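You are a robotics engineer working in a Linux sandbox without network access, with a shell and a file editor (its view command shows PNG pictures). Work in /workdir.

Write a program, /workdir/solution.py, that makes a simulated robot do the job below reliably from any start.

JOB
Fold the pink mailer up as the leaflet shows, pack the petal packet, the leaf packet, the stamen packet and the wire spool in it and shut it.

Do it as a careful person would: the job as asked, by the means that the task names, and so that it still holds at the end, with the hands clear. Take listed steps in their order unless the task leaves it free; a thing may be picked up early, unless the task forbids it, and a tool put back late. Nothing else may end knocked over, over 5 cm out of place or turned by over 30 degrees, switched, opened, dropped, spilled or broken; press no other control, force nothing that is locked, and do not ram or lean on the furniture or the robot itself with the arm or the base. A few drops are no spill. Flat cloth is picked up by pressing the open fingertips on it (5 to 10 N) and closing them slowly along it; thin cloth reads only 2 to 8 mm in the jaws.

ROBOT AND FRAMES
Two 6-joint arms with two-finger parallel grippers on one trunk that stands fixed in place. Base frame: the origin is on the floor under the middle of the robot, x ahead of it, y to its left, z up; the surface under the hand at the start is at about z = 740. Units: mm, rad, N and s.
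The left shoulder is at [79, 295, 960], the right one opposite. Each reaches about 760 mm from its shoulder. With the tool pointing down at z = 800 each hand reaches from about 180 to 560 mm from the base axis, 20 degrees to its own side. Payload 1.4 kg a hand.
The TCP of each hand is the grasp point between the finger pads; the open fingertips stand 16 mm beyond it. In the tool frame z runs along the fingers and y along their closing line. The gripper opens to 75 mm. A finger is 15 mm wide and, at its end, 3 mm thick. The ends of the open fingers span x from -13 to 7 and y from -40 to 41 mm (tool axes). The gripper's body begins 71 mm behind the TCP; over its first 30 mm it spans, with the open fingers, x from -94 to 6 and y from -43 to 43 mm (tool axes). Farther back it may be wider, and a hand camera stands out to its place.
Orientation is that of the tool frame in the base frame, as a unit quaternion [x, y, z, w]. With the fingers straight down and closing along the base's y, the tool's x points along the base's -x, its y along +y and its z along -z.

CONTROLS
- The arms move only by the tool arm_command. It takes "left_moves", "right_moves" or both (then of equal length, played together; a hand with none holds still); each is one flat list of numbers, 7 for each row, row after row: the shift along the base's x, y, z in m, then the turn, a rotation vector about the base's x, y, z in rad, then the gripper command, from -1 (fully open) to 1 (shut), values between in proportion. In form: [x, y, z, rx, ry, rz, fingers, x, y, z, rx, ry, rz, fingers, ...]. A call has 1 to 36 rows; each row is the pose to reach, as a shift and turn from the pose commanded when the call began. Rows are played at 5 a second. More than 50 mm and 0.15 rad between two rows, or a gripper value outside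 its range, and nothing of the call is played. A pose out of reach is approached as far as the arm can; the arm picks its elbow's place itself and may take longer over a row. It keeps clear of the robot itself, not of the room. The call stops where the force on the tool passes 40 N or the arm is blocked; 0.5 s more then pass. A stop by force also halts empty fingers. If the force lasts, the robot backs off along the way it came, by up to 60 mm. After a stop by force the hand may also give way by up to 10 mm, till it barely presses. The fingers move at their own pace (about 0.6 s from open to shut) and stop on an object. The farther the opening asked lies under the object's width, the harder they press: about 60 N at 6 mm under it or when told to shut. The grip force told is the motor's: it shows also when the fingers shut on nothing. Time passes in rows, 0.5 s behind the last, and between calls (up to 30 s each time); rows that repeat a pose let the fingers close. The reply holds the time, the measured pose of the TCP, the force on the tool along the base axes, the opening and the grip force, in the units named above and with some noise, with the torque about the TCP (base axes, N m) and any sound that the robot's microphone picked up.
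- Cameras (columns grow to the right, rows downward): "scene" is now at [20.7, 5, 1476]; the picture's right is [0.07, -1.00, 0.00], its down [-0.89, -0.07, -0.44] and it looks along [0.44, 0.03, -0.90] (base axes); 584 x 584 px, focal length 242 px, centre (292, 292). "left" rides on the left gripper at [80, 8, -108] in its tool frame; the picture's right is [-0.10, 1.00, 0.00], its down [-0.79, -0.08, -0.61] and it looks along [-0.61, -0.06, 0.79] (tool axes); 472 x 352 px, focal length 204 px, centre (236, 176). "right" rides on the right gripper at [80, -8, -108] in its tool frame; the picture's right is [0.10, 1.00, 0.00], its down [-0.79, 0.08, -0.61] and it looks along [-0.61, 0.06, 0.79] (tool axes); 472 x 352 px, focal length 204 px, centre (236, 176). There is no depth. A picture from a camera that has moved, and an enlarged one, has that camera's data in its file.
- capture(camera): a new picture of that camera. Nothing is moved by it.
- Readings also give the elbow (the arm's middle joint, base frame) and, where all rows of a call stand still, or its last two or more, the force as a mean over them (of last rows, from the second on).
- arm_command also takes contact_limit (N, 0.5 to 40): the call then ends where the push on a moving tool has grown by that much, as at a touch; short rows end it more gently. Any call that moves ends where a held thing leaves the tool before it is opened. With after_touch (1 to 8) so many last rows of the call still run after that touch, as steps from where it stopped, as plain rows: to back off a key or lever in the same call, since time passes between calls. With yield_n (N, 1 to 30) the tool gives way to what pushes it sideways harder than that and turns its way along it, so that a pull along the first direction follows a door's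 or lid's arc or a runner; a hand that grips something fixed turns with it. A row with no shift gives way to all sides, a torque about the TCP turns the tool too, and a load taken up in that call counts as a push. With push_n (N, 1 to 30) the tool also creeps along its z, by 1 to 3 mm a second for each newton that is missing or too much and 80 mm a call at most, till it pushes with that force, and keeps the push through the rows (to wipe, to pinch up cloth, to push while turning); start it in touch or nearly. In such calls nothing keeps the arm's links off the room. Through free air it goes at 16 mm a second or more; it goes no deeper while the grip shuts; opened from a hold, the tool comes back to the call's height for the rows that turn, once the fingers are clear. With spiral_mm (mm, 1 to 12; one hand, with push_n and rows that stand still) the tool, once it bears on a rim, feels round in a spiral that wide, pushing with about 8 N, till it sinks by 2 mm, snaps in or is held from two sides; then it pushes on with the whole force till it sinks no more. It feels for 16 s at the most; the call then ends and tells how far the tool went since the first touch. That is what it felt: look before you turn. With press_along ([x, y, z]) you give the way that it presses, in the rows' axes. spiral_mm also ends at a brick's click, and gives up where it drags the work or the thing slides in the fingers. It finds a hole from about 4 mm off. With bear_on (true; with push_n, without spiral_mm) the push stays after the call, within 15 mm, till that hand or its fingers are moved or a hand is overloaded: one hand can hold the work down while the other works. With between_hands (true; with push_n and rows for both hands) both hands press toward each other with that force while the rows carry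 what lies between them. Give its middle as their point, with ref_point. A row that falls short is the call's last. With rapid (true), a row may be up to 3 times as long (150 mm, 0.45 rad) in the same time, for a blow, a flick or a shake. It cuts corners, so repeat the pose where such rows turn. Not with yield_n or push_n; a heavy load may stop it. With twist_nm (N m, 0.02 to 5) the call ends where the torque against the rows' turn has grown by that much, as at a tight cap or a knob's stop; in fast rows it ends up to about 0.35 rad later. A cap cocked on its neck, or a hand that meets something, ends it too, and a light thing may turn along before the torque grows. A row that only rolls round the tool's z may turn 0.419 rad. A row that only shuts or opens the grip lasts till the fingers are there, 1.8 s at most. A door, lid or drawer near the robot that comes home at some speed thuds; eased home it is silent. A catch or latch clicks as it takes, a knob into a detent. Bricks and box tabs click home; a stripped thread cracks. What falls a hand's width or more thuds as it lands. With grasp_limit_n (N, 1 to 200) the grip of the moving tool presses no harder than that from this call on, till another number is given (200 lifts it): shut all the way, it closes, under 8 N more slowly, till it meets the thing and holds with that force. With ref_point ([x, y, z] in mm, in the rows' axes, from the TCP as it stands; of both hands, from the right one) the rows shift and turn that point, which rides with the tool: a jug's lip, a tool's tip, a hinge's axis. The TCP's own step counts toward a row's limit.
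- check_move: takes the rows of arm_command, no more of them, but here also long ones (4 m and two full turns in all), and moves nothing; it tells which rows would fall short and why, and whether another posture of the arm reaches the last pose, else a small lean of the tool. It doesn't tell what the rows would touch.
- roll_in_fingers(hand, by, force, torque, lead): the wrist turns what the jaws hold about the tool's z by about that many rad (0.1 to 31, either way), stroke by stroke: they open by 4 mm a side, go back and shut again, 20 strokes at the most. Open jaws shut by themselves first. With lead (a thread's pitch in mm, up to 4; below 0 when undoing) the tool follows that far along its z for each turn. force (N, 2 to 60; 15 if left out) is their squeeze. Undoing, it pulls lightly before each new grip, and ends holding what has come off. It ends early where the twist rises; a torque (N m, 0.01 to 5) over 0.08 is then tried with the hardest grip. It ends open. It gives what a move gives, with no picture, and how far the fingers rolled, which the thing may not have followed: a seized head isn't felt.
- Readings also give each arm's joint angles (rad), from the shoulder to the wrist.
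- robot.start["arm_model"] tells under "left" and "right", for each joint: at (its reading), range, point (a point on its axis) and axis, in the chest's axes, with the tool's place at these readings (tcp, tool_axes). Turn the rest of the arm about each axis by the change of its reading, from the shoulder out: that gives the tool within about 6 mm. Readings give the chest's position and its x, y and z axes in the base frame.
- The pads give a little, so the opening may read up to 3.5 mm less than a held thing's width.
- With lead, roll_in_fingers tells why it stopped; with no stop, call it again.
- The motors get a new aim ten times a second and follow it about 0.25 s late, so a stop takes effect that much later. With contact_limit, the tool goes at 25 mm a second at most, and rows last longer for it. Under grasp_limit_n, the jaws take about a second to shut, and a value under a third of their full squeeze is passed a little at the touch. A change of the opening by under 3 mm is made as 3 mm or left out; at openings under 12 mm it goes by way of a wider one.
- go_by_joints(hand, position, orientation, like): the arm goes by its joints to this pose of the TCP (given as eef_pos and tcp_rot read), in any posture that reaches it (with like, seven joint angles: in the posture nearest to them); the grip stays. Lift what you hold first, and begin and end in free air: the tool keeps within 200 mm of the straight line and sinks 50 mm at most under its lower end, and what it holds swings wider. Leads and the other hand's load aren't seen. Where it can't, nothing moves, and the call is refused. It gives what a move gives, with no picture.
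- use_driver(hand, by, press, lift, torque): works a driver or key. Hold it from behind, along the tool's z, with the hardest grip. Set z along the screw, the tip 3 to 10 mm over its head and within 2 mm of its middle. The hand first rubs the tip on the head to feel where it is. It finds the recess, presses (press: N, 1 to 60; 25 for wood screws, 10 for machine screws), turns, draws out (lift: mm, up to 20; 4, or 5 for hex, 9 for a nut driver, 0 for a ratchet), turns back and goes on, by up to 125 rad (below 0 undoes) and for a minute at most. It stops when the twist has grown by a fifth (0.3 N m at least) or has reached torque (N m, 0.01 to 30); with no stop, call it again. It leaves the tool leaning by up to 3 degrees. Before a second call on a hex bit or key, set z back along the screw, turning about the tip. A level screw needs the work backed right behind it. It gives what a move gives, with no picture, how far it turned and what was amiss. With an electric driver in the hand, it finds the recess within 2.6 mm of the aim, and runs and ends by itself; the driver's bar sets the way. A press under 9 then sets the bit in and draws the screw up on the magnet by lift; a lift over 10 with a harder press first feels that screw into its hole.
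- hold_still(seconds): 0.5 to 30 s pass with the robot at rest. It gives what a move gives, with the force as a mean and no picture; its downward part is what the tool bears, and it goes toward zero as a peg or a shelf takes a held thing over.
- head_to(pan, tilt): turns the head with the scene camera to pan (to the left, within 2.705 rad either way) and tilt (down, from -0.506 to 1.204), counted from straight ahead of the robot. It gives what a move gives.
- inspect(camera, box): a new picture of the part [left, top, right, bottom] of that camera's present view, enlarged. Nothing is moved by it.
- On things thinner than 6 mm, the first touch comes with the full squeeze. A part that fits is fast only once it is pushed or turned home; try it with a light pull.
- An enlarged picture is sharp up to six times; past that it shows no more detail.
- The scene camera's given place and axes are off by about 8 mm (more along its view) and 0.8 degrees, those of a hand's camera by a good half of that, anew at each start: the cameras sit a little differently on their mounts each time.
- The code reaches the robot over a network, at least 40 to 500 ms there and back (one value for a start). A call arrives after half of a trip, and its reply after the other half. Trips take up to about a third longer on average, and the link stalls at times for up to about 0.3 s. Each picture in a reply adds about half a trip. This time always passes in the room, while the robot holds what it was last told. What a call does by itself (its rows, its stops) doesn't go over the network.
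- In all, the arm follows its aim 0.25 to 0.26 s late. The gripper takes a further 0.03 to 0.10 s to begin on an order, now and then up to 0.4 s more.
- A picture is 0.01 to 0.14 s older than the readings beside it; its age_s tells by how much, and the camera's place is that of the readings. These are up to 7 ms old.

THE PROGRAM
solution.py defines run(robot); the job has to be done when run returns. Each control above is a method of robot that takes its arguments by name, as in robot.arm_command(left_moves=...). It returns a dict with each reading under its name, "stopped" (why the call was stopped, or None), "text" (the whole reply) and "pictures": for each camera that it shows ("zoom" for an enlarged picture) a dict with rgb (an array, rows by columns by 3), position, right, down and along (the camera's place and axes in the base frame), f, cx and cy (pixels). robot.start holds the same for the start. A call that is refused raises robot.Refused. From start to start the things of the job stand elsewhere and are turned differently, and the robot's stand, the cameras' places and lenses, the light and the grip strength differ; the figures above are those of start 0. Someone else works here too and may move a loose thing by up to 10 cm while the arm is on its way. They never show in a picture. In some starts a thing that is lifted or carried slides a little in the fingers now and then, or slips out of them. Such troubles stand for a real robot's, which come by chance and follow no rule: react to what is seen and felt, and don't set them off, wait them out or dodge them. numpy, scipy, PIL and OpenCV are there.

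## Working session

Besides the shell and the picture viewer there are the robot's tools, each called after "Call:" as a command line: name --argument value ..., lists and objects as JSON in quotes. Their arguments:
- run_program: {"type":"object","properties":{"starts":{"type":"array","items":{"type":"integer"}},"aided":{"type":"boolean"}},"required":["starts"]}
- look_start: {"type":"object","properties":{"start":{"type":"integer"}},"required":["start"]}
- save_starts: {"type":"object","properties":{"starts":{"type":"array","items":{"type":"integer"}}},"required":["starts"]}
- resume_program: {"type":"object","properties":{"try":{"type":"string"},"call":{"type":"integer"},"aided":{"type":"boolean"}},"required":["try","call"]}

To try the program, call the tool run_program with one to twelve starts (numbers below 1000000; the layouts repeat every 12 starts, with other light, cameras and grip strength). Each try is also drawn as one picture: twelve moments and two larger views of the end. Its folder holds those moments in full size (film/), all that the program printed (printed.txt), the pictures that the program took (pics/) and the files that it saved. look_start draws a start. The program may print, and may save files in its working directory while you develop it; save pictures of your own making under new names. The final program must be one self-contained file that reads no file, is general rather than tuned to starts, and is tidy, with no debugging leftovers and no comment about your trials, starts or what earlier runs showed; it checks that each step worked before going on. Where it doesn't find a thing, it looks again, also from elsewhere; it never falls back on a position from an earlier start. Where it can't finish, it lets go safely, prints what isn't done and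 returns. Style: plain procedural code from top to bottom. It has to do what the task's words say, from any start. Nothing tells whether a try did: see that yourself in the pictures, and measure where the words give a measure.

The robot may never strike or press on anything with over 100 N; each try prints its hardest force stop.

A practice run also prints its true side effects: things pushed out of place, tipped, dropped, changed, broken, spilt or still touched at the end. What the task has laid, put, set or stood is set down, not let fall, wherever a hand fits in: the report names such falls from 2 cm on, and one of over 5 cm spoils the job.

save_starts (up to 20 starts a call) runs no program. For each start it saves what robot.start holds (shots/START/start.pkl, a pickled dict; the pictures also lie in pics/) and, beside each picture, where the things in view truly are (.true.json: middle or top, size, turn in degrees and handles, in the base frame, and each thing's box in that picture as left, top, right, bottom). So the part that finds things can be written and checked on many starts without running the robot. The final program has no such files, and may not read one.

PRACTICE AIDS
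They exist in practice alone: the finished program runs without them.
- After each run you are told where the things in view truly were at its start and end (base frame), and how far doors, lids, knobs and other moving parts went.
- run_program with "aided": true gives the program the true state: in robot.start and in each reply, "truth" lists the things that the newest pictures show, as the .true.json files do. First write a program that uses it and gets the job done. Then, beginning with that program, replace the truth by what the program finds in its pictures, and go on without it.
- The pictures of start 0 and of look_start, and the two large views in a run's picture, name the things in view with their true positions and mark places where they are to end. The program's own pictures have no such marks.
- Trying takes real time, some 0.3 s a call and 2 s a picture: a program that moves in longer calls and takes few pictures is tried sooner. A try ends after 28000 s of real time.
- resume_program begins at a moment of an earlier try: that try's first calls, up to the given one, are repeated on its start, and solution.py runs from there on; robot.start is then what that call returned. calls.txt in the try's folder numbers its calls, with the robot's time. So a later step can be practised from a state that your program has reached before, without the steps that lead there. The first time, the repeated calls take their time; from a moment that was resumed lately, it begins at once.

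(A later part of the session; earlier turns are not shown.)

```bash
cd /workdir; sed -n 1130,1630p solution.py
```

```text
    def astride(outer):
        p, normal = behind(h + ' outer', -147 * SIDE[h], -8, 4, {h + ' outer': outer})
        R = turn(along(0, -SIDE[h]), min(90 - outer, 38)) @ aim(0, 180, 35, h)
        return dict(finger(p, R, 52, -normal), F=normal * spring(outer, 115, rest) / 49, v=10)

    k, rest = OTHER[h], mailer[h + ' outer']
    if mailer[h + ' top'] + mailer[h + ' inner'] < 50:
        way = [pushing(*stage) for stage in (
            (38, 0, 0, 52, 38, 0), (55, 0, 0, 52, 32, 0.3), (72, 0, 0, 56, 22, 0.6), (90, 0, 0, 62, 12, 1),
            (90, 25, 15, 62, 5, 2), (90, 45, 30, 62, 0, 2), (90, 60, 45, 62, 0, 2))]
        approach = along(-45 * SIDE[h], 0, 10)
    else:
        way = [astride(outer) for outer in np.linspace(rest - 8, 92, 5)]
        approach = -60 * way[0]['R'][:, 2]
    take_front(k)
    carry(k, *work_place('sides'))
    move({h: [dict(way[0], by=approach, swing=True, v=30), dict(way[0], v=15)], k: dict(F=-12 * UP, n=3)},
         grasp_limit_n=200)
    expect(side_angles(h, 50, 40, 60))
    world['listening'] = h
    move({h: way[1:]})
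    move({h: [pushing(90, top, inner, g, 0, 2)
              for top, inner, g in ((75, 50, 56), (80, 60, 45), (80, 75, 34), (80, 86, 26))]})
    down = local(where(h)[0])[2] < 42
    if not down:
        expect(side_angles(h, 52, 60, 5))
    for grip in (10, 13, 9):
        if down and not locked(h):
            pinch_side(h, grip)
    move({h: leave(h, 40, 70)})
    move({k: leave(k, 56, 85)})


def pinch_side(h, grip):
    """Squeeze the two walls together while lifting the tabs over the floor. Then slide a light grip down them,
    which draws the tabs into their slots."""
    move({h: [dict(p=beside(h, 95, -8, 23), R=aim(0, 180, 28, h), g=18, F=NONE, at=NONE, n=3),
              dict(by=4 * UP, g=0, n=3), dict(n=8)]}, grasp_limit_n=40)
    if opening(h) < 11:
        expect(side_angles(h, 90, 75, 105))
        move({h: dict(g=14, n=3)})
        move({h: dict(g=0, n=8)}, grasp_limit_n=grip)
    for force in (15, 20, 24):
        if not locked(h) and opening(h) < 11 and local(where(h)[0])[2] > 20:
            move({h: [dict(F=-force * UP, n=4), dict(n=1)]})
    move({h: [dict(F=NONE, n=3), dict(g=18, n=2)]})


def locked(h):
    return world['clicks'][h] >= 2


def press_side(h):
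    """Press on the top of a side wall till its tabs click."""
    world['listening'] = h
    move({h: [dict(p=beside(h, 93, -20, 95), R=aim(-90, 90, 10, h), g=16, at=NONE, swing=True),
              dict(p=beside(h, 93, -20, 70), v=15)]}, grasp_limit_n=200)
    move({h: [dict(by=-5 * UP, n=2), dict(F=-10 * UP, n=3)]})
    for force in (16, 21, 25, 29):
        if not locked(h):
            move({h: [dict(F=-force * UP, n=3), dict(n=1)]})
    move({h: [dict(F=NONE, n=3), dict(by=50 * UP, v=20)]})


# ---------------------------------------------------------------- the lid

def fold_tuck():
    """Grip the tuck flap from the side and bend it well over."""
    def gripping(lid, tuck, force=0):
        return dict(riding(LEFT, 'tuck', 62, 260, 40, {'lid': lid, 'tuck': tuck}), F=along(0, force))

    take_front(RIGHT)
    carry(RIGHT, 410, -15, -10)
    start = gripping(mailer['lid'], mailer['tuck'])
    move({LEFT: [dict(start, by=along(-55, 0), g=60, swing=True, v=40), dict(start, v=20)]})
    move({LEFT: dict(g=0, n=6)}, grasp_limit_n=40)
    expect({'tuck': 66, 'lid': -6})
    move({LEFT: [gripping(*stage) for stage in ((8, 20), (10, 45), (0, 70, 1), (-14, 93, 2), (-28, 116, 2.8))]})
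    wait(5)
    move({LEFT: [gripping(-10, 90, 1), gripping(2, 66)]})
    move({LEFT: leave(LEFT, 40, 60)})
    carry(RIGHT, 420, 0, 0)
    move({RIGHT: leave(RIGHT, 56, 85)})


def fold_wings():
    """Grip both wings, fold them in and lead them into the box; then lower the lid on by its edge."""
    def gripping(h, wing, lid, x, slant=32, force=0):
        angles = {h + ' wing': wing, 'lid': lid, 'x': x}
        return dict(riding(h, h + ' wing', 125, 174, slant, angles), F=-force * UP)

    def release(h):
        return [dict(g=22, F=NONE, n=3), dict(by=-40 * arms[h]['R'][:, 2], v=15), dict(by=along(-60 * SIDE[h], 0, 30))]

    def over_edge(lid, height=0, force=0):
        return dict(p=on_panel('lid', 20, 229.6, {'lid': lid})[0] + (height - 1) * UP, R=aim(70, -125, 35), g=18,
                    F=-force * UP, v=12)

    x = mailer['x']
    take_panel({h: gripping(h, mailer[h + ' wing'], mailer['lid'], x) for h in HANDS}, grip=25, distance=50, g=50)
    expect({'lid': 45, 'left wing': 88, 'right wing': 88})
    mailer.update(x=535, y=0, bearing=0)
    for stages in (((15, 0, x), (35, 0, 450), (55, 0, 480), (75, 2, 515), (92, 7, 535)),
                   ((92, 17, 535, 32, 0.5), (92, 27, 535, 33, 1))):
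        move({h: [dict(gripping(h, *stage), n=4) for stage in stages] for h in HANDS})
    move({LEFT: dict(F=-2.5 * UP, n=3), RIGHT: release(RIGHT)})
    move({RIGHT: [dict(over_edge(26, 40), by=along(60, 0), swing=True, v=30), over_edge(26, 30), over_edge(26, 3),
                  over_edge(30, 0, 2)]})
    move({LEFT: release(LEFT)})
    move({RIGHT: [over_edge(lid, 0, 3) for lid in (38, 47, 57)]})
    wait(5)
    move({RIGHT: [dict(by=30 * UP, F=NONE, v=5), dict(by=along(40, 0, 50))]})


def on_wall(h, out, Z, g=13):
    """The way point of a hand that lies nearly level beside the box, by its upper fingertip."""
    return finger(beside(h, out, 0, Z), aim(15, 105, 62, h), g, UP)


def pin_walls(hands, out, force):
    """Bring the jaws astride the outer top edge of side walls, and press down there."""
    Z = 72 - 2 * (world['tries']['pin'] % 3)
    move({h: [dict(on_wall(h, 150, 85, 17), swing=True), dict(on_wall(h, 106, Z, 17), v=20)] for h in hands},
         grasp_limit_n=200)
    move({h: [dict(by=UP * (arms[h]['p'] - where(h)[0]), n=2), dict(by=along((106 - out) * SIDE[h], 0), n=4),
              dict(on_wall(h, out, 66), n=3), dict(F=-force * UP, n=5)] for h in hands})


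def unpin(h):
    return [dict(F=NONE, n=4), dict(by=along(-45 * SIDE[h], 0, 25))]


def as_told(h, tolerance=10):
    return norm(where(h)[0] - arms[h]['p']) < tolerance


def draw_box():
    """Press lightly on both side walls and draw the box to where the hands can shut it."""
    pin_walls(HANDS, 91, 4)
    before = at(0, 0)
    mailer.update(zip(('x', 'y', 'bearing'), work_place('lid')))
    drag = 2.2 * (at(0, 0) - before) / (norm(at(0, 0) - before) + 1)
    move({h: [dict(F=drag - 4 * UP, n=1), dict(on_wall(h, 91, 66), n=10), dict(n=2), *unpin(h)] for h in HANDS})


def from_front(lean):
    R = aim(90, 180, lean)
    return turn(R[:, 1] * np.sign(R[2, 1]), 15) @ R


def on_lid(lid, force, g=60):
    """The way point of the right hand's upper finger on the lid."""
    p, normal = behind('lid', -15, 209, 2.5, {'lid': lid})
    return dict(finger(p, from_front(30), g, UP), F=normal * force, n=3)


def tuck_in():
    """Pin the box, push the tuck flap in behind the front wall with one finger and lower the lid with the other."""
    def on_tuck(lid, tuck, gap=0, g=50, lowering=0):
        p, normal = on_panel('tuck', -20, 263, {'lid': lid, 'tuck': tuck})
        moment = 164 * np.clip(np.radians(tuck - rest + 22), 0, 0.58 + 0.004 * tuck) * (tuck > rest)
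        down, back, _ = level(min(tuck + lid - 90, 55))
        return dict(finger(p - normal * (gap + 3 + 3 * max(0, -normal[2] - 0.6)), from_front(48), g), n=3,
                    F=moment / 34 * along(0, back, -down) + lowering * along(0, -0.67, -0.74))

    lid, rest, peak = mailer['lid'], mailer['tuck'], min(116 + 6 * world['tries']['lift_lid',], 128)
    pin_walls([LEFT], 87, 15)
    if not as_told(LEFT):
        world['tries']['pin'] += 1
        move({LEFT: unpin(LEFT)})
        return
    move({RIGHT: [dict(on_tuck(lid, rest, 50), swing=True, n=0), dict(on_tuck(lid, rest, 8), v=20, n=0)]})
    move({RIGHT: [on_tuck(*stage) for stage in ((lid, rest), (lid + 1, 80), (lid + 2, 92), (46, 104), (47, peak))]})
    move({RIGHT: [on_tuck(lid, tuck, 0, 34, lowering) for lid, tuck, lowering in (
        (49, peak, 0.5), (55, peak, 1), (62, peak - 2, 1.5), (68, peak - 4, 1.5))]})
    if as_told(LEFT) and local(where(RIGHT)[0])[2] < 104:
        move({RIGHT: [dict(on_lid(69, 3, 36), n=4), on_lid(71, 3)]})
        move({RIGHT: on_lid(82, 3)})
        if as_told(RIGHT, 15):
            expect({'lid': 90, 'tuck': 90})
            move({LEFT: unpin(LEFT)})
            press_home()
            return
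    else:
        move({RIGHT: on_tuck(45, 95)})
    move({RIGHT: [on_tuck(45, 65, 15), on_tuck(45, 65, 60)]})
    move({LEFT: unpin(LEFT)})


def press_home():
    move({RIGHT: [on_lid(90, 3.5), on_lid(92, 7)]})
    wait(5)
    move({RIGHT: [dict(F=NONE, n=3), dict(by=along(0, -10, 15), v=5), dict(by=along(30, -10, 70))]})


def press_lid():
    """Press down a lid whose tuck flap is in."""
    start = on_lid(mailer['lid'], 0)
    move({RIGHT: [dict(start, by=along(0, -20, 60), swing=True, n=0), dict(start, by=10 * UP, n=0), start]})
    expect({'lid': 90, 'tuck': 90})
    press_home()


def lift_lid():
    """Raise the lid again with a finger under its tuck flap, which has missed the box."""
    def under(lid, gap=0):
        edge = on_panel('tuck', 0, 286.6, {'lid': lid})[0]
        return dict(finger(edge + along(0, 18, -7 - gap), aim(90, 180, 72), 75), v=10)

    lid = mailer['lid']
    move({RIGHT: [dict(under(lid, 18), by=along(0, -60), swing=True, v=30), under(lid, 18)]})
    move({RIGHT: [dict(under(angle), F=0.6 * UP) for angle in (lid, 55, 42, 30)]})
    move({RIGHT: [under(42), dict(under(55), F=NONE), dict(by=along(0, -60))]})
    expect({'lid': 48})


# ---------------------------------------------------------------- the things to pack

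# For each thing, in the order of packing: where the fingertips come down in the box, how far they then slide, the
# hand's lean, and how far in front of the thing's middle they grip it.
SLOTS = {'petal packet': ((-41, 0), (0, 0), 30, 5), 'leaf packet': ((14, 0), (-19, 0), 30, 4),
         'stamen packet': ((43, 6), (0, 5), 30, 13), 'wire spool': ((45, -27), (0, 4), 18, 0)}
GRIP_HEIGHT = 6


def nearer_hand(place):
    return LEFT if place[1] > 0 else RIGHT


def find_things():
    """Note the place of each thing that is not packed. What the head does not see, the hands look for."""
    clear_view()
    overview = table_view()
    places = {name: locate(name, overview) for name in SIZES if name not in world['packed']}
    stand_by()
    for name, h in product(places, HANDS):
        if places[name] is None:
            places[name] = seen_from_hand(h, name)
    world['things'] = {name: place for name, place in places.items() if place is not None}


def free_of_others(name, points, margin):
    return all(norm(np.array(points)[:, :2] - place[:2]).min() > np.hypot(*SIZES[other][:2]) / 2 + margin
               for other, place in world['things'].items() if other != name)


def round_thing(place, twist, span, lean, ahead):
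    """The way point of the open hand round a thing, rolled by `twist` against it."""
    roll = place[2] + twist
    return dict(p=vec(*place[:2], TABLE + GRIP_HEIGHT) - ahead * level(roll), R=tool(roll, roll + 180, lean),
                g=min(span + 28, 75), at=NONE)


def choose_grip(h, name, place, leans, exact, ahead=0):
    """The last arguments of round_thing() for a grip that the hand can take, or None.
    If exact, the jaws close squarely on the long sides."""
    length, width, _ = SIZES[name]
    if length == width:
        twists = [(wrap(roll - place[2]), width) for roll in (0, -30, 30, -60, 60, -90, 90, -120, 120)]
    else:
        twists = [(0, width)] + [(12, width), (-12, width), (90, length)] * (not exact)
        twists = [(twist + flip, span) for twist, span in twists for flip in (0, 180)]
    for grip in ((*twist, lean, ahead) for twist in twists for lean in leans):
        p, R, g, _ = round_thing(place, *grip).values()
        if (free_of_others(name, [p + R[:, 1] * g / 2, p - R[:, 1] * g / 2], 10)
                and within_reach(h, p, R) and within_reach(h, p + 40 * UP, R)):
            return grip
    return None


def take_thing(h, name, *manner):
    """Hover over a thing till the hand's camera shows it at rest, grip it and lift it a little."""
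    place = world['things'][name]
    for _ in range(4):
        grip = choose_grip(h, name, place, *manner)
        if grip is None:
            break
        move({h: [dict(round_thing(place, *grip), by=40 * UP, swing=True), dict(n=1)]}, speed=40)
        before, place = place, seen_from_hand(h, name, place)
        if place is None:
            break
        place[2] = before[2] + wrap(place[2] - before[2], 180) * (name != 'wire spool')
        if norm(place - before) < 16:
            point = round_thing(place, *grip)
            move({h: [dict(point, by=28 * UP, n=2), dict(point, v=12)]})
            move({h: dict(g=0, n=7)}, grasp_limit_n=12)
            if min(abs(opening(h) + 1 - span) for span in (grip[1], SIZES[name][2])) > 6:
                break
            move({h: dict(by=28 * UP, v=14)})
            return grip
    raise Setback(f'the {name} could not be gripped')


def set_down(h, name, way, clearance):
    """Carry what the hand holds along way points, set it down and let go."""
    move({h: way}, speed=25)
    if opening(h) < 10:
        raise Setback(f'the {name} has slipped out')
    move({h: [dict(F=-1.0 * UP, n=2), dict(g=opening(h) + clearance, n=4), dict(F=NONE, n=1), dict(by=90 * UP, v=18)]})


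def park(name):
    """Put a thing aside, out of the way of the folding and ready to be packed."""
    h = nearer_hand(world['things'][name])
    spots = [vec(400 + x, y * SIDE[h], TABLE + GRIP_HEIGHT) for y in (440, 480) for x in (0, 105, 50, 150)]
    spots = [spot for spot in spots if free_of_others(name, [spot], 55)
             and on_table((spot + 35 * COMPASS)[:, :2]).all()]
    if not spots:
        raise Setback(f'there is no room for the {name}')
    twist, _, lean, _ = take_thing(h, name, (15, 0, 30, -24, 40), False)
    rolls = (-30 * SIDE[h], 0) if name == 'wire spool' else sorted((wrap(twist), wrap(twist + 180)), key=abs)
    poses = [(spot, tool(roll + off, roll + off + 180, lean)) for off in (0, 25, -25, 50, -50, 90)
             for spot in spots for roll in rolls]
    p, R = next((pose for pose in poses if within_reach(h, *pose)), (arms[h]['p'] - 28 * UP, arms[h]['R']))
    set_down(h, name, [dict(p=p + 28 * UP, R=R, swing=True), dict(p=p, v=10)], 20)


def packing_grip(name):
    """choose_grip()'s last arguments for a grip that fits into the box."""
    return SLOTS[name][2:3], True, SLOTS[name][3]


def pack(name):
    """Take a thing, lift it over the side wall and set it down in its slot."""
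    h, ((X, Y), slide, lean, _) = nearer_hand(world['things'][name]), SLOTS[name]
    take_thing(h, name, *packing_grip(name))
    set_down(h, name, [dict(p=beside(h, 190, Y - 15, 34), R=aim(0, 180, lean), swing=True),
                       dict(p=beside(h, 170, Y - 15, 88)), dict(p=at(X, Y - 15, 88)), dict(p=at(X, Y, 84), v=8),
                       dict(p=at(X, Y, 30), v=12), dict(by=-UP * (25 - GRIP_HEIGHT), v=7),
                       dict(by=along(*slide), n=5), dict(by=-2 * UP, n=2)], 9)


def in_box(view, name):
    for hull in coloured_patches(view, name, world['colours']):
        X, Y, _ = local(cast(view, hull[:, 0], TABLE + 20).mean(0))
        if abs(X) < 80 and abs(Y) < 50:
            return True
    return False


# ---------------------------------------------------------------- the job

def begin(robot):
    world.update({'robot': robot, 'reply': robot.start, 'scene': as_view(robot.start['pictures']['scene']),
                  'scene errors': np.zeros(6), 'creased': set(), 'clicks': Counter(), 'listening': None,
                  'tries': Counter(), 'things': {}, 'packed': [], 'calibrated': False, 'task': None})
    for h in HANDS:
        model = arm_model(robot.start['arm_model'][h])
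        arms[h] = dict(read=model, true=model, errors=np.zeros(18), F=NONE, at=NONE, way=np.zeros(6))
        take_stock(h)


def calibrate():
    """Bring the cameras and the arms into one frame, with the flat blank as their gauge."""
    clear_view()
    survey()
    calibrate_scene_camera()
    before = dict(mailer)
    for h in HANDS:
        calibrate_arm(h)
    look()
    if np.hypot(mailer['x'] - before['x'], mailer['y'] - before['y']) > 6:
        raise Setback('the blank was moved meanwhile')
    world['calibrated'] = True


def look():
    """See where the mailer is, how its creases stand and what lies in it."""
    stand_by()
    fixed = {name for h in filter(locked, HANDS)
             for name in ('front', 'back', h + ' front ear', h + ' back ear', *side_angles(h, 0, 0, 0))}
    for name in fixed:
        mailer[name] = 81 if 'top' in name else 99 if 'inner' in name else 90
    creases, expected = [name for name in PANELS if name in world['creased'] - fixed], dict(mailer)
    view = find_mailer(creases)
    if world['tries']['fold_ears', RIGHT] and min(mailer['front'], mailer['back']) < 25:
        raise Setback('the mailer does not stand as it should')
    if 'tuck' in creases:
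        shape = {**mailer, **{name: expected[name] for name in creases}}
        mailer.update(fit_shape([view, side_view()], shape, creases))
        stand_by(LEFT)
        if mailer['lid'] > 30 and min(mailer[h + ' wing'] for h in HANDS) > 78:
            world['creased'] -= {h + ' wing' for h in HANDS}
    elif all(map(locked, HANDS)):
        world['packed'] = [name for name in SIZES if in_box(view, name)]


def open_ears(h):
    """The ears of a side that are still to be pushed in; they have to stand nearly square for the side wall to rise.
    The push on the back ear may bend the front ear out again."""
    tries, names = world['tries'], [h + ' back ear', h + ' front ear']
    while names:
        fussy = mailer[h + ' outer'] < 30 and tries[names[0]] < 3 + tries['raise_side', h]
        if mailer[names[0]] < (77 if fussy else 60):
            break
        names.pop(0)
    return names


def side_step(h):
    """What is to be done next for a side wall that is not locked."""
    tries, outer = world['tries'], mailer[h + ' outer']
    if outer > 78 and world['task'] == ('fold_side', h):
        return press_side
    if min(local(on_panel(h + ' wing', -X * SIDE[h], 178)[0])[1] for X in (87, 140)) < 54:
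        return right_lid
    if outer < 30:
        return raise_side
    return fold_side if locked(OTHER[h]) or tries['right_lid', h] > tries['fold_side', h] else right_lid


def next_step():
    """The first step of the job that is still to do, or None, and its arguments."""
    if not world['calibrated']:
        return calibrate,
    unlocked = [h for h in (RIGHT, LEFT) if not locked(h)]
    if not world['tries']['fold_ears', RIGHT]:
        if not world['tries']['raise_front',]:
            find_things()
            for name, (x, y, _) in sorted(world['things'].items(), key=lambda thing: -abs(thing[1][1])):
                if abs(y) < 410:
                    return park, name
        if mailer['front'] < 28:
            return (raise_front,) if lies_at(*work_place('front')) else (slide_blank, *work_place('front'))
        if mailer['front'] < (70 if 'back' not in world['creased'] else 50):
            return fold_front,
        if mailer['back'] < 30:
            return raise_back,
        if mailer['back'] < 76:
            return (fold_back,) if lies_at(*work_place('back')) else (bring, 'back')
    for h in unlocked:
        if open_ears(h):
            return fold_ears, h, open_ears(h)
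    if unlocked:
        return side_step(unlocked[0]), unlocked[0]
    for name in SLOTS:
        if name not in world['packed']:
            find_things()
            if name not in world['things']:
                raise Setback(f'the {name} is not in view')
            place = world['things'][name]
            return pack if choose_grip(nearer_hand(place), name, place, *packing_grip(name)) else park, name
    if mailer['lid'] < 20 or min(mailer[h + ' wing'] for h in HANDS) < 70:
        return fold_tuck if mailer['tuck'] < 45 and mailer['lid'] < 20 else fold_wings,
    if mailer['lid'] + mailer['tuck'] < 160:
        if not lies_at(*work_place('lid'), off=35, askew=7):
            return draw_box,
        return tuck_in if mailer['lid'] < 58 else lift_lid,
    return press_lid if mailer['lid'] < 87 - 2 * world['tries']['press_lid',] else None,


def let_go():
    """After a setback: take the load off both arms, open the jaws a little and draw the hands back from the work.
    A hand that holds the card goes last."""
    for stage in range(4):
        for h in sorted(HANDS, key=lambda h: 0.8 < opening(h) < 5):
            low = arms[h]['p'][2] < TABLE + 170
            try:
                if stage in (0, 2):
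                    aim_anew(h)
                elif stage == 1 and low:
                    move({h: dict(g=min(opening(h) + 25, 75), n=4)})
                    move({h: dict(by=-70 * arms[h]['R'][:, 2] + 15 * UP, v=15)})
                elif stage == 3:
                    move({h: dict(by=50 * low * UP)})
                    stand_by(h)
            except (Setback, world['robot'].Refused) as setback:
                print(f'While the {h} hand drew back:', setback)


def report_undone():
    missing = [name for name in SIZES if name not in world['packed']]
    if not all(map(locked, HANDS)):
        print('Not done: the walls are not all folded and locked.')
    if missing:
        print('Not done: still to be packed are the', ', the '.join(missing) + '.')
    print('Not done: the mailer is not shut.')


def run(robot):
    begin(robot)
    setbacks = 0
    while setbacks < 12:
        try:
            if world['calibrated']:
                look()
            step, *arguments = next_step()
            if step is None:
                print('The mailer is folded, packed and shut.')
                return
            task = world['task'] = step.__name__, *arguments[:1]
            world['tries'][task] += 1
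            if world['tries'][task] > (12 if task[0] == 'slide_blank' else 7):
                break
            world['listening'] = None
            step(*arguments)
        except (Setback, robot.Refused) as setback:
            print('Setback:', setback)
            setbacks += 1
            let_go()
    report_undone()
```

```bash
cd /workdir; python3 -m py_compile solution.py && grep -n "DEV\|harness\|truth" solution.py
```

```text
(no output)
```

Call:
run_program --starts '[200,201,202,203,204,205,206,207,208,209,210,211]'

```text
start 200: the program ran to its end; ended at 315 s after 252 calls; force stops 0; side effects: none; picture: runs/068_start200/film.png
truly, at the start (base frame, mm): pink mailer middle [336.0, -20.0, 741.0], turned -173.0 degrees; petal packet middle [299.0, 227.0, 749.0], turned -92.0 degrees; pink mailer inside top [337.0, -24.0, 743.0], turned -173.0 degrees; leaf packet middle [505.0, 178.0, 748.0], turned -134.0 degrees; stamen packet middle [447.0, -442.0, 748.0], turned -155.0 degrees; wire spool middle [223.0, -444.0, 748.0], turned 158.0 degrees; pink mailer front wall middle [326.0, 67.0, 741.0], turned to 0.0 degrees (shut 90.0, open 0.0); pink mailer right front ear middle [207.0, 52.0, 741.0], turned to -0.0 degrees (shut 90.0, open 0.0); pink mailer left front ear middle [445.0, 80.0, 741.0], turned to -0.0 degrees (shut 90.0, open 0.0); pink mailer tuck flap middle [367.0, -275.0, 741.0], turned to -0.0 degrees (shut 90.0, open 0.0); pink mailer right lid wing middle [248.0, -207.0, 741.0], turned to 0.0 degrees (shut 90.0, open 0.0); pink mailer lid middle [357.0, -193.0, 741.0], turned to -0.0 degrees (shut 90.0, open 0.0); pink mailer right outer wall middle [207.0, -36.0, 741.0], turned to -0.0 degrees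 (shut 90.0, open 0.0); pink mailer left outer wall middle [465.0, -5.0, 741.0], turned to -0.0 degrees (shut 90.0, open 0.0); pink mailer back wall middle [347.0, -108.0, 741.0], turned to -0.0 degrees (shut 90.0, open 0.0); pink mailer right back ear middle [227.0, -121.0, 741.0], turned to 0.0 degrees (shut 90.0, open 0.0)
truly, at the end (base frame, mm): pink mailer middle [480.0, 39.0, 742.0], turned -154.0 degrees; petal packet middle [299.0, 227.0, 749.0], turned -92.0 degrees; pink mailer inside top [482.0, 36.0, 743.0], turned -154.0 degrees; leaf packet middle [412.0, 447.0, 748.0], turned -180.0 degrees; stamen packet middle [447.0, -442.0, 748.0], turned -155.0 degrees; wire spool middle [223.0, -444.0, 748.0], turned 158.0 degrees; pink mailer right lid wing middle [457.0, -166.0, 742.0], turned to 0.4 degrees (shut 90.0, open 0.0); pink mailer front wall middle [442.0, 119.0, 742.0], turned to 0.0 degrees (shut 90.0, open 0.0); pink mailer right back ear middle [410.0, -91.0, 742.0], turned to 0.3 degrees (shut 90.0, open 0.0); pink mailer left front ear middle [551.0, 170.0, 742.0], turned to 0.1 degrees (shut 90.0, open 0.0); pink mailer tuck flap middle [592.0, -192.0, 742.0], turned to 0.1 degrees (shut 90.0, open 0.0); pink mailer right front ear middle [334.0, 65.0, 742.0], turned to 0.1 degrees (shut 90.0, open 0.0); pink mailer right inner wall middle [301.0, -47.0, 742.0], turned to 0.0 degrees (shut 90.0, open 0.0); pink mailer lid middle [556.0, -118.0, 742.0], turned to 0.0 degrees (shut 90.0, open 0.0); pink mailer right wall top middle [332.0, -32.0, 742.0], turned to 0.0 degrees (shut 90.0, open 0.0); pink mailer right outer wall middle [363.0, -17.0, 742.0], turned to 0.0 degrees (shut 90.0, open 0.0)
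truly, parts that move: pink mailer front wall turns from 90 (shut) to 0 (open) degrees: 0 at the start, 0 to 0 on the way, 0 at the end; pink mailer right front ear turns from 90 (shut) to 0 (open) degrees: -0 at the start, -0 to 0.1 on the way, 0.1 at the end; pink mailer left front ear turns from 90 (shut) to 0 (open) degrees: -0 at the start, -0 to 0.2 on the way, 0.1 at the end; pink mailer tuck flap turns from 90 (shut) to 0 (open) degrees: -0 at the start, -0 to 0.1 on the way, 0.1 at the end; pink mailer right lid wing turns from 90 (shut) to 0 (open) degrees: 0 at the start, 0 to 0.4 on the way, 0.4 at the end; pink mailer lid turns from 90 (shut) to 0 (open) degrees: -0 at the start, -0 to -0 on the way, 0 at the end; pink mailer right outer wall turns from 90 (shut) to 0 (open) degrees: -0 at the start, -0 to -0 on the way, 0 at the end; pink mailer left outer wall turns from 90 (shut) to 0 (open) degrees: -0 at the start, -0 to -0 on the way, 0 at the end
Not done: the walls are not all folded and locked.
Not done: still to be packed are the petal packet, the leaf packet, the stamen packet, the wire spool.
Not done: the mailer is not shut.

start 201: the program ran to its end; ended at 1622 s after 577 calls; force stops 6, the hardest at 40 N; side effects: none; picture: runs/068_start201/film.png
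truly, at the start (base frame, mm): pink mailer middle [390.0, -11.0, 741.0], turned -133.0 degrees; petal packet middle [468.0, 311.0, 749.0], turned 5.0 degrees; pink mailer inside top [393.0, -13.0, 743.0], turned -133.0 degrees; leaf packet middle [357.0, 245.0, 748.0], turned 74.0 degrees; stamen packet middle [286.0, -356.0, 748.0], turned 32.0 degrees; wire spool middle [362.0, -353.0, 748.0], turned 48.0 degrees; pink mailer right wall top middle [278.0, -132.0, 741.0], turned to 0.0 degrees (shut 90.0, open 0.0); pink mailer right outer wall middle [302.0, -106.0, 741.0], turned to -0.0 degrees (shut 90.0, open 0.0); pink mailer right inner wall middle [255.0, -157.0, 741.0], turned to 0.0 degrees (shut 90.0, open 0.0); pink mailer right back ear middle [372.0, -158.0, 741.0], turned to 0.0 degrees (shut 90.0, open 0.0); pink mailer right front ear middle [245.0, -40.0, 741.0], turned to -0.0 degrees (shut 90.0, open 0.0); pink mailer front wall middle [325.0, 49.0, 741.0], turned to 0.0 degrees (shut 90.0, open 0.0); pink mailer right lid wing middle [443.0, -210.0, 741.0], turned to 0.0 degrees (shut 90.0, open 0.0); pink mailer back wall middle [455.0, -71.0, 741.0], turned to -0.0 degrees (shut 90.0, open 0.0); pink mailer left front ear middle [407.0, 136.0, 741.0], turned to -0.0 degrees (shut 90.0, open 0.0); pink mailer lid middle [518.0, -129.0, 741.0], turned to -0.0 degrees (shut 90.0, open 0.0)
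truly, at the end (base frame, mm): pink mailer middle [607.0, 231.0, 741.0], turned -87.0 degrees; petal packet middle [611.0, 281.0, 752.0], turned -1.0 degrees; pink mailer inside top [611.0, 231.0, 743.0], turned -87.0 degrees; leaf packet middle [618.0, 219.0, 751.0], turned -1.0 degrees; stamen packet middle [631.0, 171.0, 751.0], turned 2.0 degrees; wire spool middle [584.0, 161.0, 751.0], turned 85.0 degrees; pink mailer tuck flap middle [562.0, 228.0, 880.0], turned to 63.3 degrees (shut 90.0, open 0.0); pink mailer left lid wing middle [603.0, 318.0, 831.0], turned to 87.7 degrees (shut 90.0, open 0.0); pink mailer left wall top middle [601.0, 326.0, 805.0], turned to 80.6 degrees (shut 90.0, open 0.0); pink mailer left outer wall middle [601.0, 329.0, 773.0], turned to 89.6 degrees (shut 90.0, open 0.0); pink mailer front wall middle [550.0, 227.0, 773.0], turned to 89.9 degrees (shut 90.0, open 0.0); pink mailer left inner wall middle [602.0, 322.0, 775.0], turned to 98.7 degrees (shut 90.0, open 0.0); pink mailer lid middle [626.0, 232.0, 846.0], turned to 40.3 degrees (shut 90.0, open 0.0); pink mailer right lid wing middle [613.0, 143.0, 831.0], turned to 87.7 degrees (shut 90.0, open 0.0); pink mailer right front ear middle [580.0, 134.0, 772.0], turned to 89.5 degrees (shut 90.0, open 0.0); pink mailer back wall middle [663.0, 234.0, 773.0], turned to 91.0 degrees (shut 90.0, open 0.0)
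truly, parts that move: pink mailer right wall top turns from 90 (shut) to 0 (open) degrees: 0 at the start, 0 to 98.4 on the way, 81.1 at the end; pink mailer right outer wall turns from 90 (shut) to 0 (open) degrees: -0 at the start, -0 to 90.4 on the way, 89.6 at the end; pink mailer right inner wall turns from 90 (shut) to 0 (open) degrees: 0 at the start, 0 to 107.7 on the way, 98.1 at the end; pink mailer right back ear turns from 90 (shut) to 0 (open) degrees: 0 at the start, -46.6 to 154.4 on the way, 89.5 at the end; pink mailer right front ear turns from 90 (shut) to 0 (open) degrees: -0 at the start, -5.6 to 152.4 on the way, 89.5 at the end; pink mailer front wall turns from 90 (shut) to 0 (open) degrees: 0 at the start, 0 to 137.6 on the way, 89.9 at the end; pink mailer right lid wing turns from 90 (shut) to 0 (open) degrees: 0 at the start, -26 to 91 on the way, 87.7 at the end; pink mailer back wall turns from 90 (shut) to 0 (open) degrees: -0 at the start, -0.1 to 152.9 on the way, 91 at the end
Setback: the front wall is not between the jaws
Setback: the front wall is not between the jaws
Setback: the front wall is not between the jaws
Setback: stopped in row 24 (left hand): the force on the tool passed its limit at 40 N (the readings are from after the stop); the commanded pose is now the measured one
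Setback: stopped in row 24 (left hand): the force on the tool passed its limit at 40 N (the readings are from after the stop); the commanded pose is now the measured one
Setback: stopped in row 25 (left hand): the force on the tool passed its limit at 40 N (the readings are from after the stop); the commanded pose is now the measured one
Setback: stopped in row 24 (left hand): the force on the tool passed its limit at 40 N (the readings are from after the stop); the commanded pose is now the measured one
Setback: stopped in row 24 (left hand): the force on the tool passed its limit at 40 N (the readings are from after the stop); the commanded pose is now the measured one
Setback: stopped in row 25 (left hand): the force on the tool passed its limit at 40 N (the readings are from after the stop); the commanded pose is now the measured one
Not done: the mailer is not shut.

start 202: the program ran to its end; ended at 719 s after 399 calls; force stops 0; side effects: none; picture: runs/068_start202/film.png
truly, at the start (base frame, mm): pink mailer middle [338.0, 94.0, 741.0], turned -96.0 degrees; petal packet middle [455.0, 384.0, 749.0], turned -43.0 degrees; pink mailer inside top [342.0, 94.0, 743.0], turned -96.0 degrees; leaf packet middle [326.0, 397.0, 748.0], turned -118.0 degrees; stamen packet middle [490.0, -230.0, 748.0], turned -122.0 degrees; wire spool middle [297.0, -198.0, 748.0], turned -51.0 degrees; pink mailer right front ear middle [240.0, -16.0, 741.0], turned to -0.0 degrees (shut 90.0, open 0.0); pink mailer left front ear middle [264.0, 223.0, 741.0], turned to -0.0 degrees (shut 90.0, open 0.0); pink mailer right outer wall middle [325.0, -35.0, 741.0], turned to -0.0 degrees (shut 90.0, open 0.0); pink mailer right wall top middle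 [322.0, -70.0, 741.0], turned to 0.0 degrees (shut 90.0, open 0.0); pink mailer left wall top middle [355.0, 258.0, 741.0], turned to 0.0 degrees (shut 90.0, open 0.0); pink mailer left outer wall middle [351.0, 224.0, 741.0], turned to -0.0 degrees (shut 90.0, open 0.0); pink mailer left inner wall middle [358.0, 293.0, 741.0], turned to 0.0 degrees (shut 90.0, open 0.0); pink mailer right inner wall middle [318.0, -104.0, 741.0], turned to 0.0 degrees (shut 90.0, open 0.0); pink mailer right back ear middle [412.0, -34.0, 741.0], turned to 0.0 degrees (shut 90.0, open 0.0); pink mailer front wall middle [251.0, 103.0, 741.0], turned to 0.0 degrees (shut 90.0, open 0.0)
truly, at the end (base frame, mm): pink mailer middle [307.0, 78.0, 742.0], turned -111.0 degrees; petal packet middle [489.0, 462.0, 749.0], turned 0.0 degrees; pink mailer inside top [311.0, 76.0, 743.0], turned -111.0 degrees; leaf packet middle [383.0, 457.0, 748.0], turned -180.0 degrees; stamen packet middle [383.0, -424.0, 748.0], turned 180.0 degrees; wire spool middle [497.0, -421.0, 748.0], turned -21.0 degrees; pink mailer left inner wall middle [377.0, 264.0, 742.0], turned to -0.0 degrees (shut 90.0, open 0.0); pink mailer left wall top middle [365.0, 232.0, 742.0], turned to 0.0 degrees (shut 90.0, open 0.0); pink mailer left front ear middle [268.0, 220.0, 742.0], turned to 0.0 degrees (shut 90.0, open 0.0); pink mailer left outer wall middle [353.0, 199.0, 742.0], turned to 0.0 degrees (shut 90.0, open 0.0); pink mailer right inner wall middle [238.0, -109.0, 742.0], turned to -0.0 degrees (shut 90.0, open 0.0); pink mailer left back ear middle [431.0, 160.0, 741.0], turned to 0.0 degrees (shut 90.0, open 0.0); pink mailer right wall top middle [250.0, -77.0, 742.0], turned to 0.1 degrees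 (shut 90.0, open 0.0); pink mailer right lid wing middle [432.0, -87.0, 742.0], turned to 0.1 degrees (shut 90.0, open 0.0); pink mailer right back ear middle [346.0, -65.0, 742.0], turned to 0.0 degrees (shut 90.0, open 0.0); pink mailer front wall middle [225.0, 108.0, 742.0], turned to 0.0 degrees (shut 90.0, open 0.0)
truly, parts that move: pink mailer right front ear turns from 90 (shut) to 0 (open) degrees: -0 at the start, -0 to 0.1 on the way, 0.1 at the end; pink mailer left front ear turns from 90 (shut) to 0 (open) degrees: -0 at the start, -0 to -0 on the way, 0 at the end; pink mailer right outer wall turns from 90 (shut) to 0 (open) degrees: -0 at the start, -0 to -0 on the way, -0 at the end; pink mailer right wall top turns from 90 (shut) to 0 (open) degrees: 0 at the start, 0 to 0.1 on the way, 0.1 at the end; pink mailer left wall top turns from 90 (shut) to 0 (open) degrees: 0 at the start, 0 to 0 on the way, 0 at the end; pink mailer left outer wall turns from 90 (shut) to 0 (open) degrees: -0 at the start, -0 to -0 on the way, 0 at the end; pink mailer left inner wall turns from 90 (shut) to 0 (open) degrees: 0 at the start, 0 to 0 on the way, -0 at the end; pink mailer right inner wall turns from 90 (shut) to 0 (open) degrees: 0 at the start, 0 to 0 on the way, -0 at the end
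Setback: a move fell short
Setback: a move fell short
Setback: a move fell short
Setback: a move fell short
Setback: a move fell short
Setback: a move fell short
Setback: a move fell short
Setback: a move fell short
Setback: a move fell short
Setback: a move fell short
Setback: a move fell short
Not done: the walls are not all folded and locked.
Not done: still to be packed are the petal packet, the leaf packet, the stamen packet, the wire spool.
Not done: the mailer is not shut.

start 203: the program ran to its end; ended at 206 s after 217 calls; force stops 0; side effects: none; picture: runs/068_start203/film.png
truly, at the start (base frame, mm): pink mailer middle [376.0, -20.0, 741.0], turned -168.0 degrees; petal packet middle [261.0, 221.0, 749.0], turned -69.0 degrees; pink mailer inside top [377.0, -23.0, 743.0], turned -168.0 degrees; leaf packet middle [398.0, 224.0, 748.0], turned 54.0 degrees; stamen packet middle [590.0, -398.0, 748.0], turned -154.0 degrees; wire spool middle [343.0, -364.0, 748.0], turned -127.0 degrees; pink mailer front wall middle [357.0, 66.0, 741.0], turned to 0.0 degrees (shut 90.0, open 0.0); pink mailer right front ear middle [240.0, 40.0, 741.0], turned to -0.0 degrees (shut 90.0, open 0.0); pink mailer right back ear middle [277.0, -130.0, 741.0], turned to 0.0 degrees (shut 90.0, open 0.0); pink mailer right lid wing middle [305.0, -214.0, 741.0], turned to 0.0 degrees (shut 90.0, open 0.0); pink mailer left front ear middle [475.0, 91.0, 741.0], turned to -0.0 degrees (shut 90.0, open 0.0); pink mailer right outer wall middle [249.0, -47.0, 741.0], turned to -0.0 degrees (shut 90.0, open 0.0); pink mailer back wall middle [395.0, -106.0, 741.0], turned to -0.0 degrees (shut 90.0, open 0.0); pink mailer lid middle [413.0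, -190.0, 741.0], turned to -0.0 degrees (shut 90.0, open 0.0); pink mailer right wall top middle [215.0, -55.0, 741.0], turned to -0.0 degrees (shut 90.0, open 0.0); pink mailer right inner wall middle [181.0, -62.0, 741.0], turned to -0.0 degrees (shut 90.0, open 0.0)
truly, at the end (base frame, mm): pink mailer middle [376.0, -20.0, 741.0], turned -168.0 degrees; petal packet middle [261.0, 221.0, 749.0], turned -69.0 degrees; pink mailer inside top [377.0, -23.0, 743.0], turned -168.0 degrees; leaf packet middle [398.0, 224.0, 748.0], turned 54.0 degrees; stamen packet middle [404.0, -429.0, 748.0], turned -180.0 degrees; wire spool middle [343.0, -364.0, 748.0], turned -127.0 degrees; pink mailer tuck flap middle [431.0, -271.0, 741.0], turned to -0.0 degrees (shut 90.0, open 0.0); pink mailer right lid wing middle [305.0, -214.0, 741.0], turned to 0.0 degrees (shut 90.0, open 0.0); pink mailer lid middle [413.0, -190.0, 741.0], turned to -0.0 degrees (shut 90.0, open 0.0); pink mailer right back ear middle [277.0, -130.0, 741.0], turned to 0.0 degrees (shut 90.0, open 0.0); pink mailer back wall middle [395.0, -106.0, 741.0], turned to -0.0 degrees (shut 90.0, open 0.0); pink mailer left lid wing middle [521.0, -167.0, 741.0], turned to 0.0 degrees (shut 90.0, open 0.0); pink mailer front wall middle [357.0, 66.0, 741.0], turned to 0.0 degrees (shut 90.0, open 0.0); pink mailer left front ear middle [475.0, 91.0, 741.0], turned to -0.0 degrees (shut 90.0, open 0.0); pink mailer right outer wall middle [249.0, -47.0, 741.0], turned to -0.0 degrees (shut 90.0, open 0.0); pink mailer left back ear middle [511.0, -79.0, 741.0], turned to 0.0 degrees (shut 90.0, open 0.0)
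truly, parts that move: pink mailer front wall turns from 90 (shut) to 0 (open) degrees: 0 at the start, 0 to 0 on the way, 0 at the end; pink mailer right front ear turns from 90 (shut) to 0 (open) degrees: -0 at the start, -0 to -0 on the way, -0 at the end; pink mailer right back ear turns from 90 (shut) to 0 (open) degrees: 0 at the start, 0 to 0 on the way, 0 at the end; pink mailer right lid wing turns from 90 (shut) to 0 (open) degrees: 0 at the start, 0 to 0 on the way, 0 at the end; pink mailer left front ear turns from 90 (shut) to 0 (open) degrees: -0 at the start, -0 to -0 on the way, -0 at the end; pink mailer right outer wall turns from 90 (shut) to 0 (open) degrees: -0 at the start, -0 to -0 on the way, -0 at the end; pink mailer back wall turns from 90 (shut) to 0 (open) degrees: -0 at the start, -0 to -0 on the way, -0 at the end; pink mailer lid turns from 90 (shut) to 0 (open) degrees: -0 at the start, -0 to -0 on the way, -0 at the end
Setback: there is no room for the leaf packet
Setback: there is no room for the leaf packet
Setback: there is no room for the leaf packet
Setback: there is no room for the leaf packet
Setback: there is no room for the leaf packet
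Setback: there is no room for the leaf packet
Setback: there is no room for the leaf packet
Not done: the walls are not all folded and locked.
Not done: still to be packed are the petal packet, the leaf packet, the stamen packet, the wire spool.
Not done: the mailer is not shut.

start 204: the program ran to its end; ended at 1349 s after 503 calls; force stops 0; side effects: none; picture: runs/068_start204/film.png
truly, at the start (base frame, mm): pink mailer middle [365.0, 81.0, 741.0], turned -89.0 degrees; petal packet middle [385.0, 404.0, 749.0], turned -99.0 degrees; pink mailer inside top [369.0, 81.0, 743.0], turned -89.0 degrees; leaf packet middle [489.0, 312.0, 748.0], turned 140.0 degrees; stamen packet middle [276.0, -341.0, 748.0], turned 123.0 degrees; wire spool middle [445.0, -329.0, 748.0], turned -89.0 degrees; pink mailer left outer wall middle [362.0, 211.0, 741.0], turned to -0.0 degrees (shut 90.0, open 0.0); pink mailer right wall top middle [369.0, -84.0, 741.0], turned to 0.0 degrees (shut 90.0, open 0.0); pink mailer right front ear middle [282.0, -41.0, 741.0], turned to -0.0 degrees (shut 90.0, open 0.0); pink mailer right inner wall middle [370.0, -118.0, 741.0], turned to 0.0 degrees (shut 90.0, open 0.0); pink mailer right outer wall middle [368.0, -49.0, 741.0], turned to -0.0 degrees (shut 90.0, open 0.0); pink mailer left wall top middle [361.0, 245.0, 741.0], turned to 0.0 degrees (shut 90.0, open 0.0); pink mailer left front ear middle [276.0, 198.0, 741.0], turned to -0.0 degrees (shut 90.0, open 0.0); pink mailer left back ear middle [449.0, 203.0, 741.0], turned to 0.0 degrees (shut 90.0, open 0.0); pink mailer left inner wall middle [361.0, 280.0, 741.0], turned to 0.0 degrees (shut 90.0, open 0.0); pink mailer front wall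 middle [278.0, 78.0, 741.0], turned to 0.0 degrees (shut 90.0, open 0.0)
truly, at the end (base frame, mm): pink mailer middle [531.0, 0.0, 741.0], turned -89.0 degrees; pink mailer right front ear middle [501.0, -96.0, 772.0], turned to 89.5 degrees (shut 90.0, open 0.0); pink mailer right wall top middle [533.0, -95.0, 805.0], turned to 80.4 degrees (shut 90.0, open 0.0); pink mailer right outer wall middle [533.0, -99.0, 773.0], turned to 89.6 degrees (shut 90.0, open 0.0); pink mailer right inner wall middle [533.0, -91.0, 775.0], turned to 98.9 degrees (shut 90.0, open 0.0); pink mailer left wall top middle [530.0, 95.0, 805.0], turned to 81.7 degrees (shut 90.0, open 0.0); pink mailer right lid wing middle [533.0, -87.0, 779.0], turned to 89.0 degrees (shut 90.0, open 0.0); pink mailer left outer wall middle [530.0, 98.0, 773.0], turned to 89.7 degrees (shut 90.0, open 0.0); pink mailer left inner wall middle [530.0, 92.0, 774.0], turned to 98.6 degrees (shut 90.0, open 0.0); pink mailer left lid wing middle [531.0, 88.0, 779.0], turned to 88.0 degrees (shut 90.0, open 0.0); pink mailer front wall middle [475.0, -1.0, 773.0], turned to 89.2 degrees (shut 90.0, open 0.0); pink mailer tuck flap middle [478.0, -1.0, 772.0], turned to 88.3 degrees (shut 90.0, open 0.0); pink mailer lid middle [532.0, 0.0, 802.0], turned to 91.3 degrees (shut 90.0, open 0.0)
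truly, parts that move: pink mailer left outer wall turns from 90 (shut) to 0 (open) degrees: -0 at the start, -0.2 to 90.4 on the way, 89.7 at the end; pink mailer right wall top turns from 90 (shut) to 0 (open) degrees: 0 at the start, -1.2 to 94.5 on the way, 80.4 at the end; pink mailer right front ear turns from 90 (shut) to 0 (open) degrees: -0 at the start, -8.1 to 151.1 on the way, 89.5 at the end; pink mailer right inner wall turns from 90 (shut) to 0 (open) degrees: 0 at the start, -0.3 to 111.4 on the way, 98.9 at the end; pink mailer right outer wall turns from 90 (shut) to 0 (open) degrees: -0 at the start, -2.8 to 90.4 on the way, 89.6 at the end; pink mailer left wall top turns from 90 (shut) to 0 (open) degrees: 0 at the start, -0.4 to 99.2 on the way, 81.7 at the end; pink mailer left front ear turns from 90 (shut) to 0 (open) degrees: -0 at the start, -8.1 to 152.5 on the way, 89.5 at the end; pink mailer left back ear turns from 90 (shut) to 0 (open) degrees: 0 at the start, -45.4 to 153.4 on the way, 89.5 at the end
The mailer is folded, packed and shut.

start 205: the program ran to its end; ended at 1182 s after 433 calls; force stops 0; side effects: none; picture: runs/068_start205/film.png
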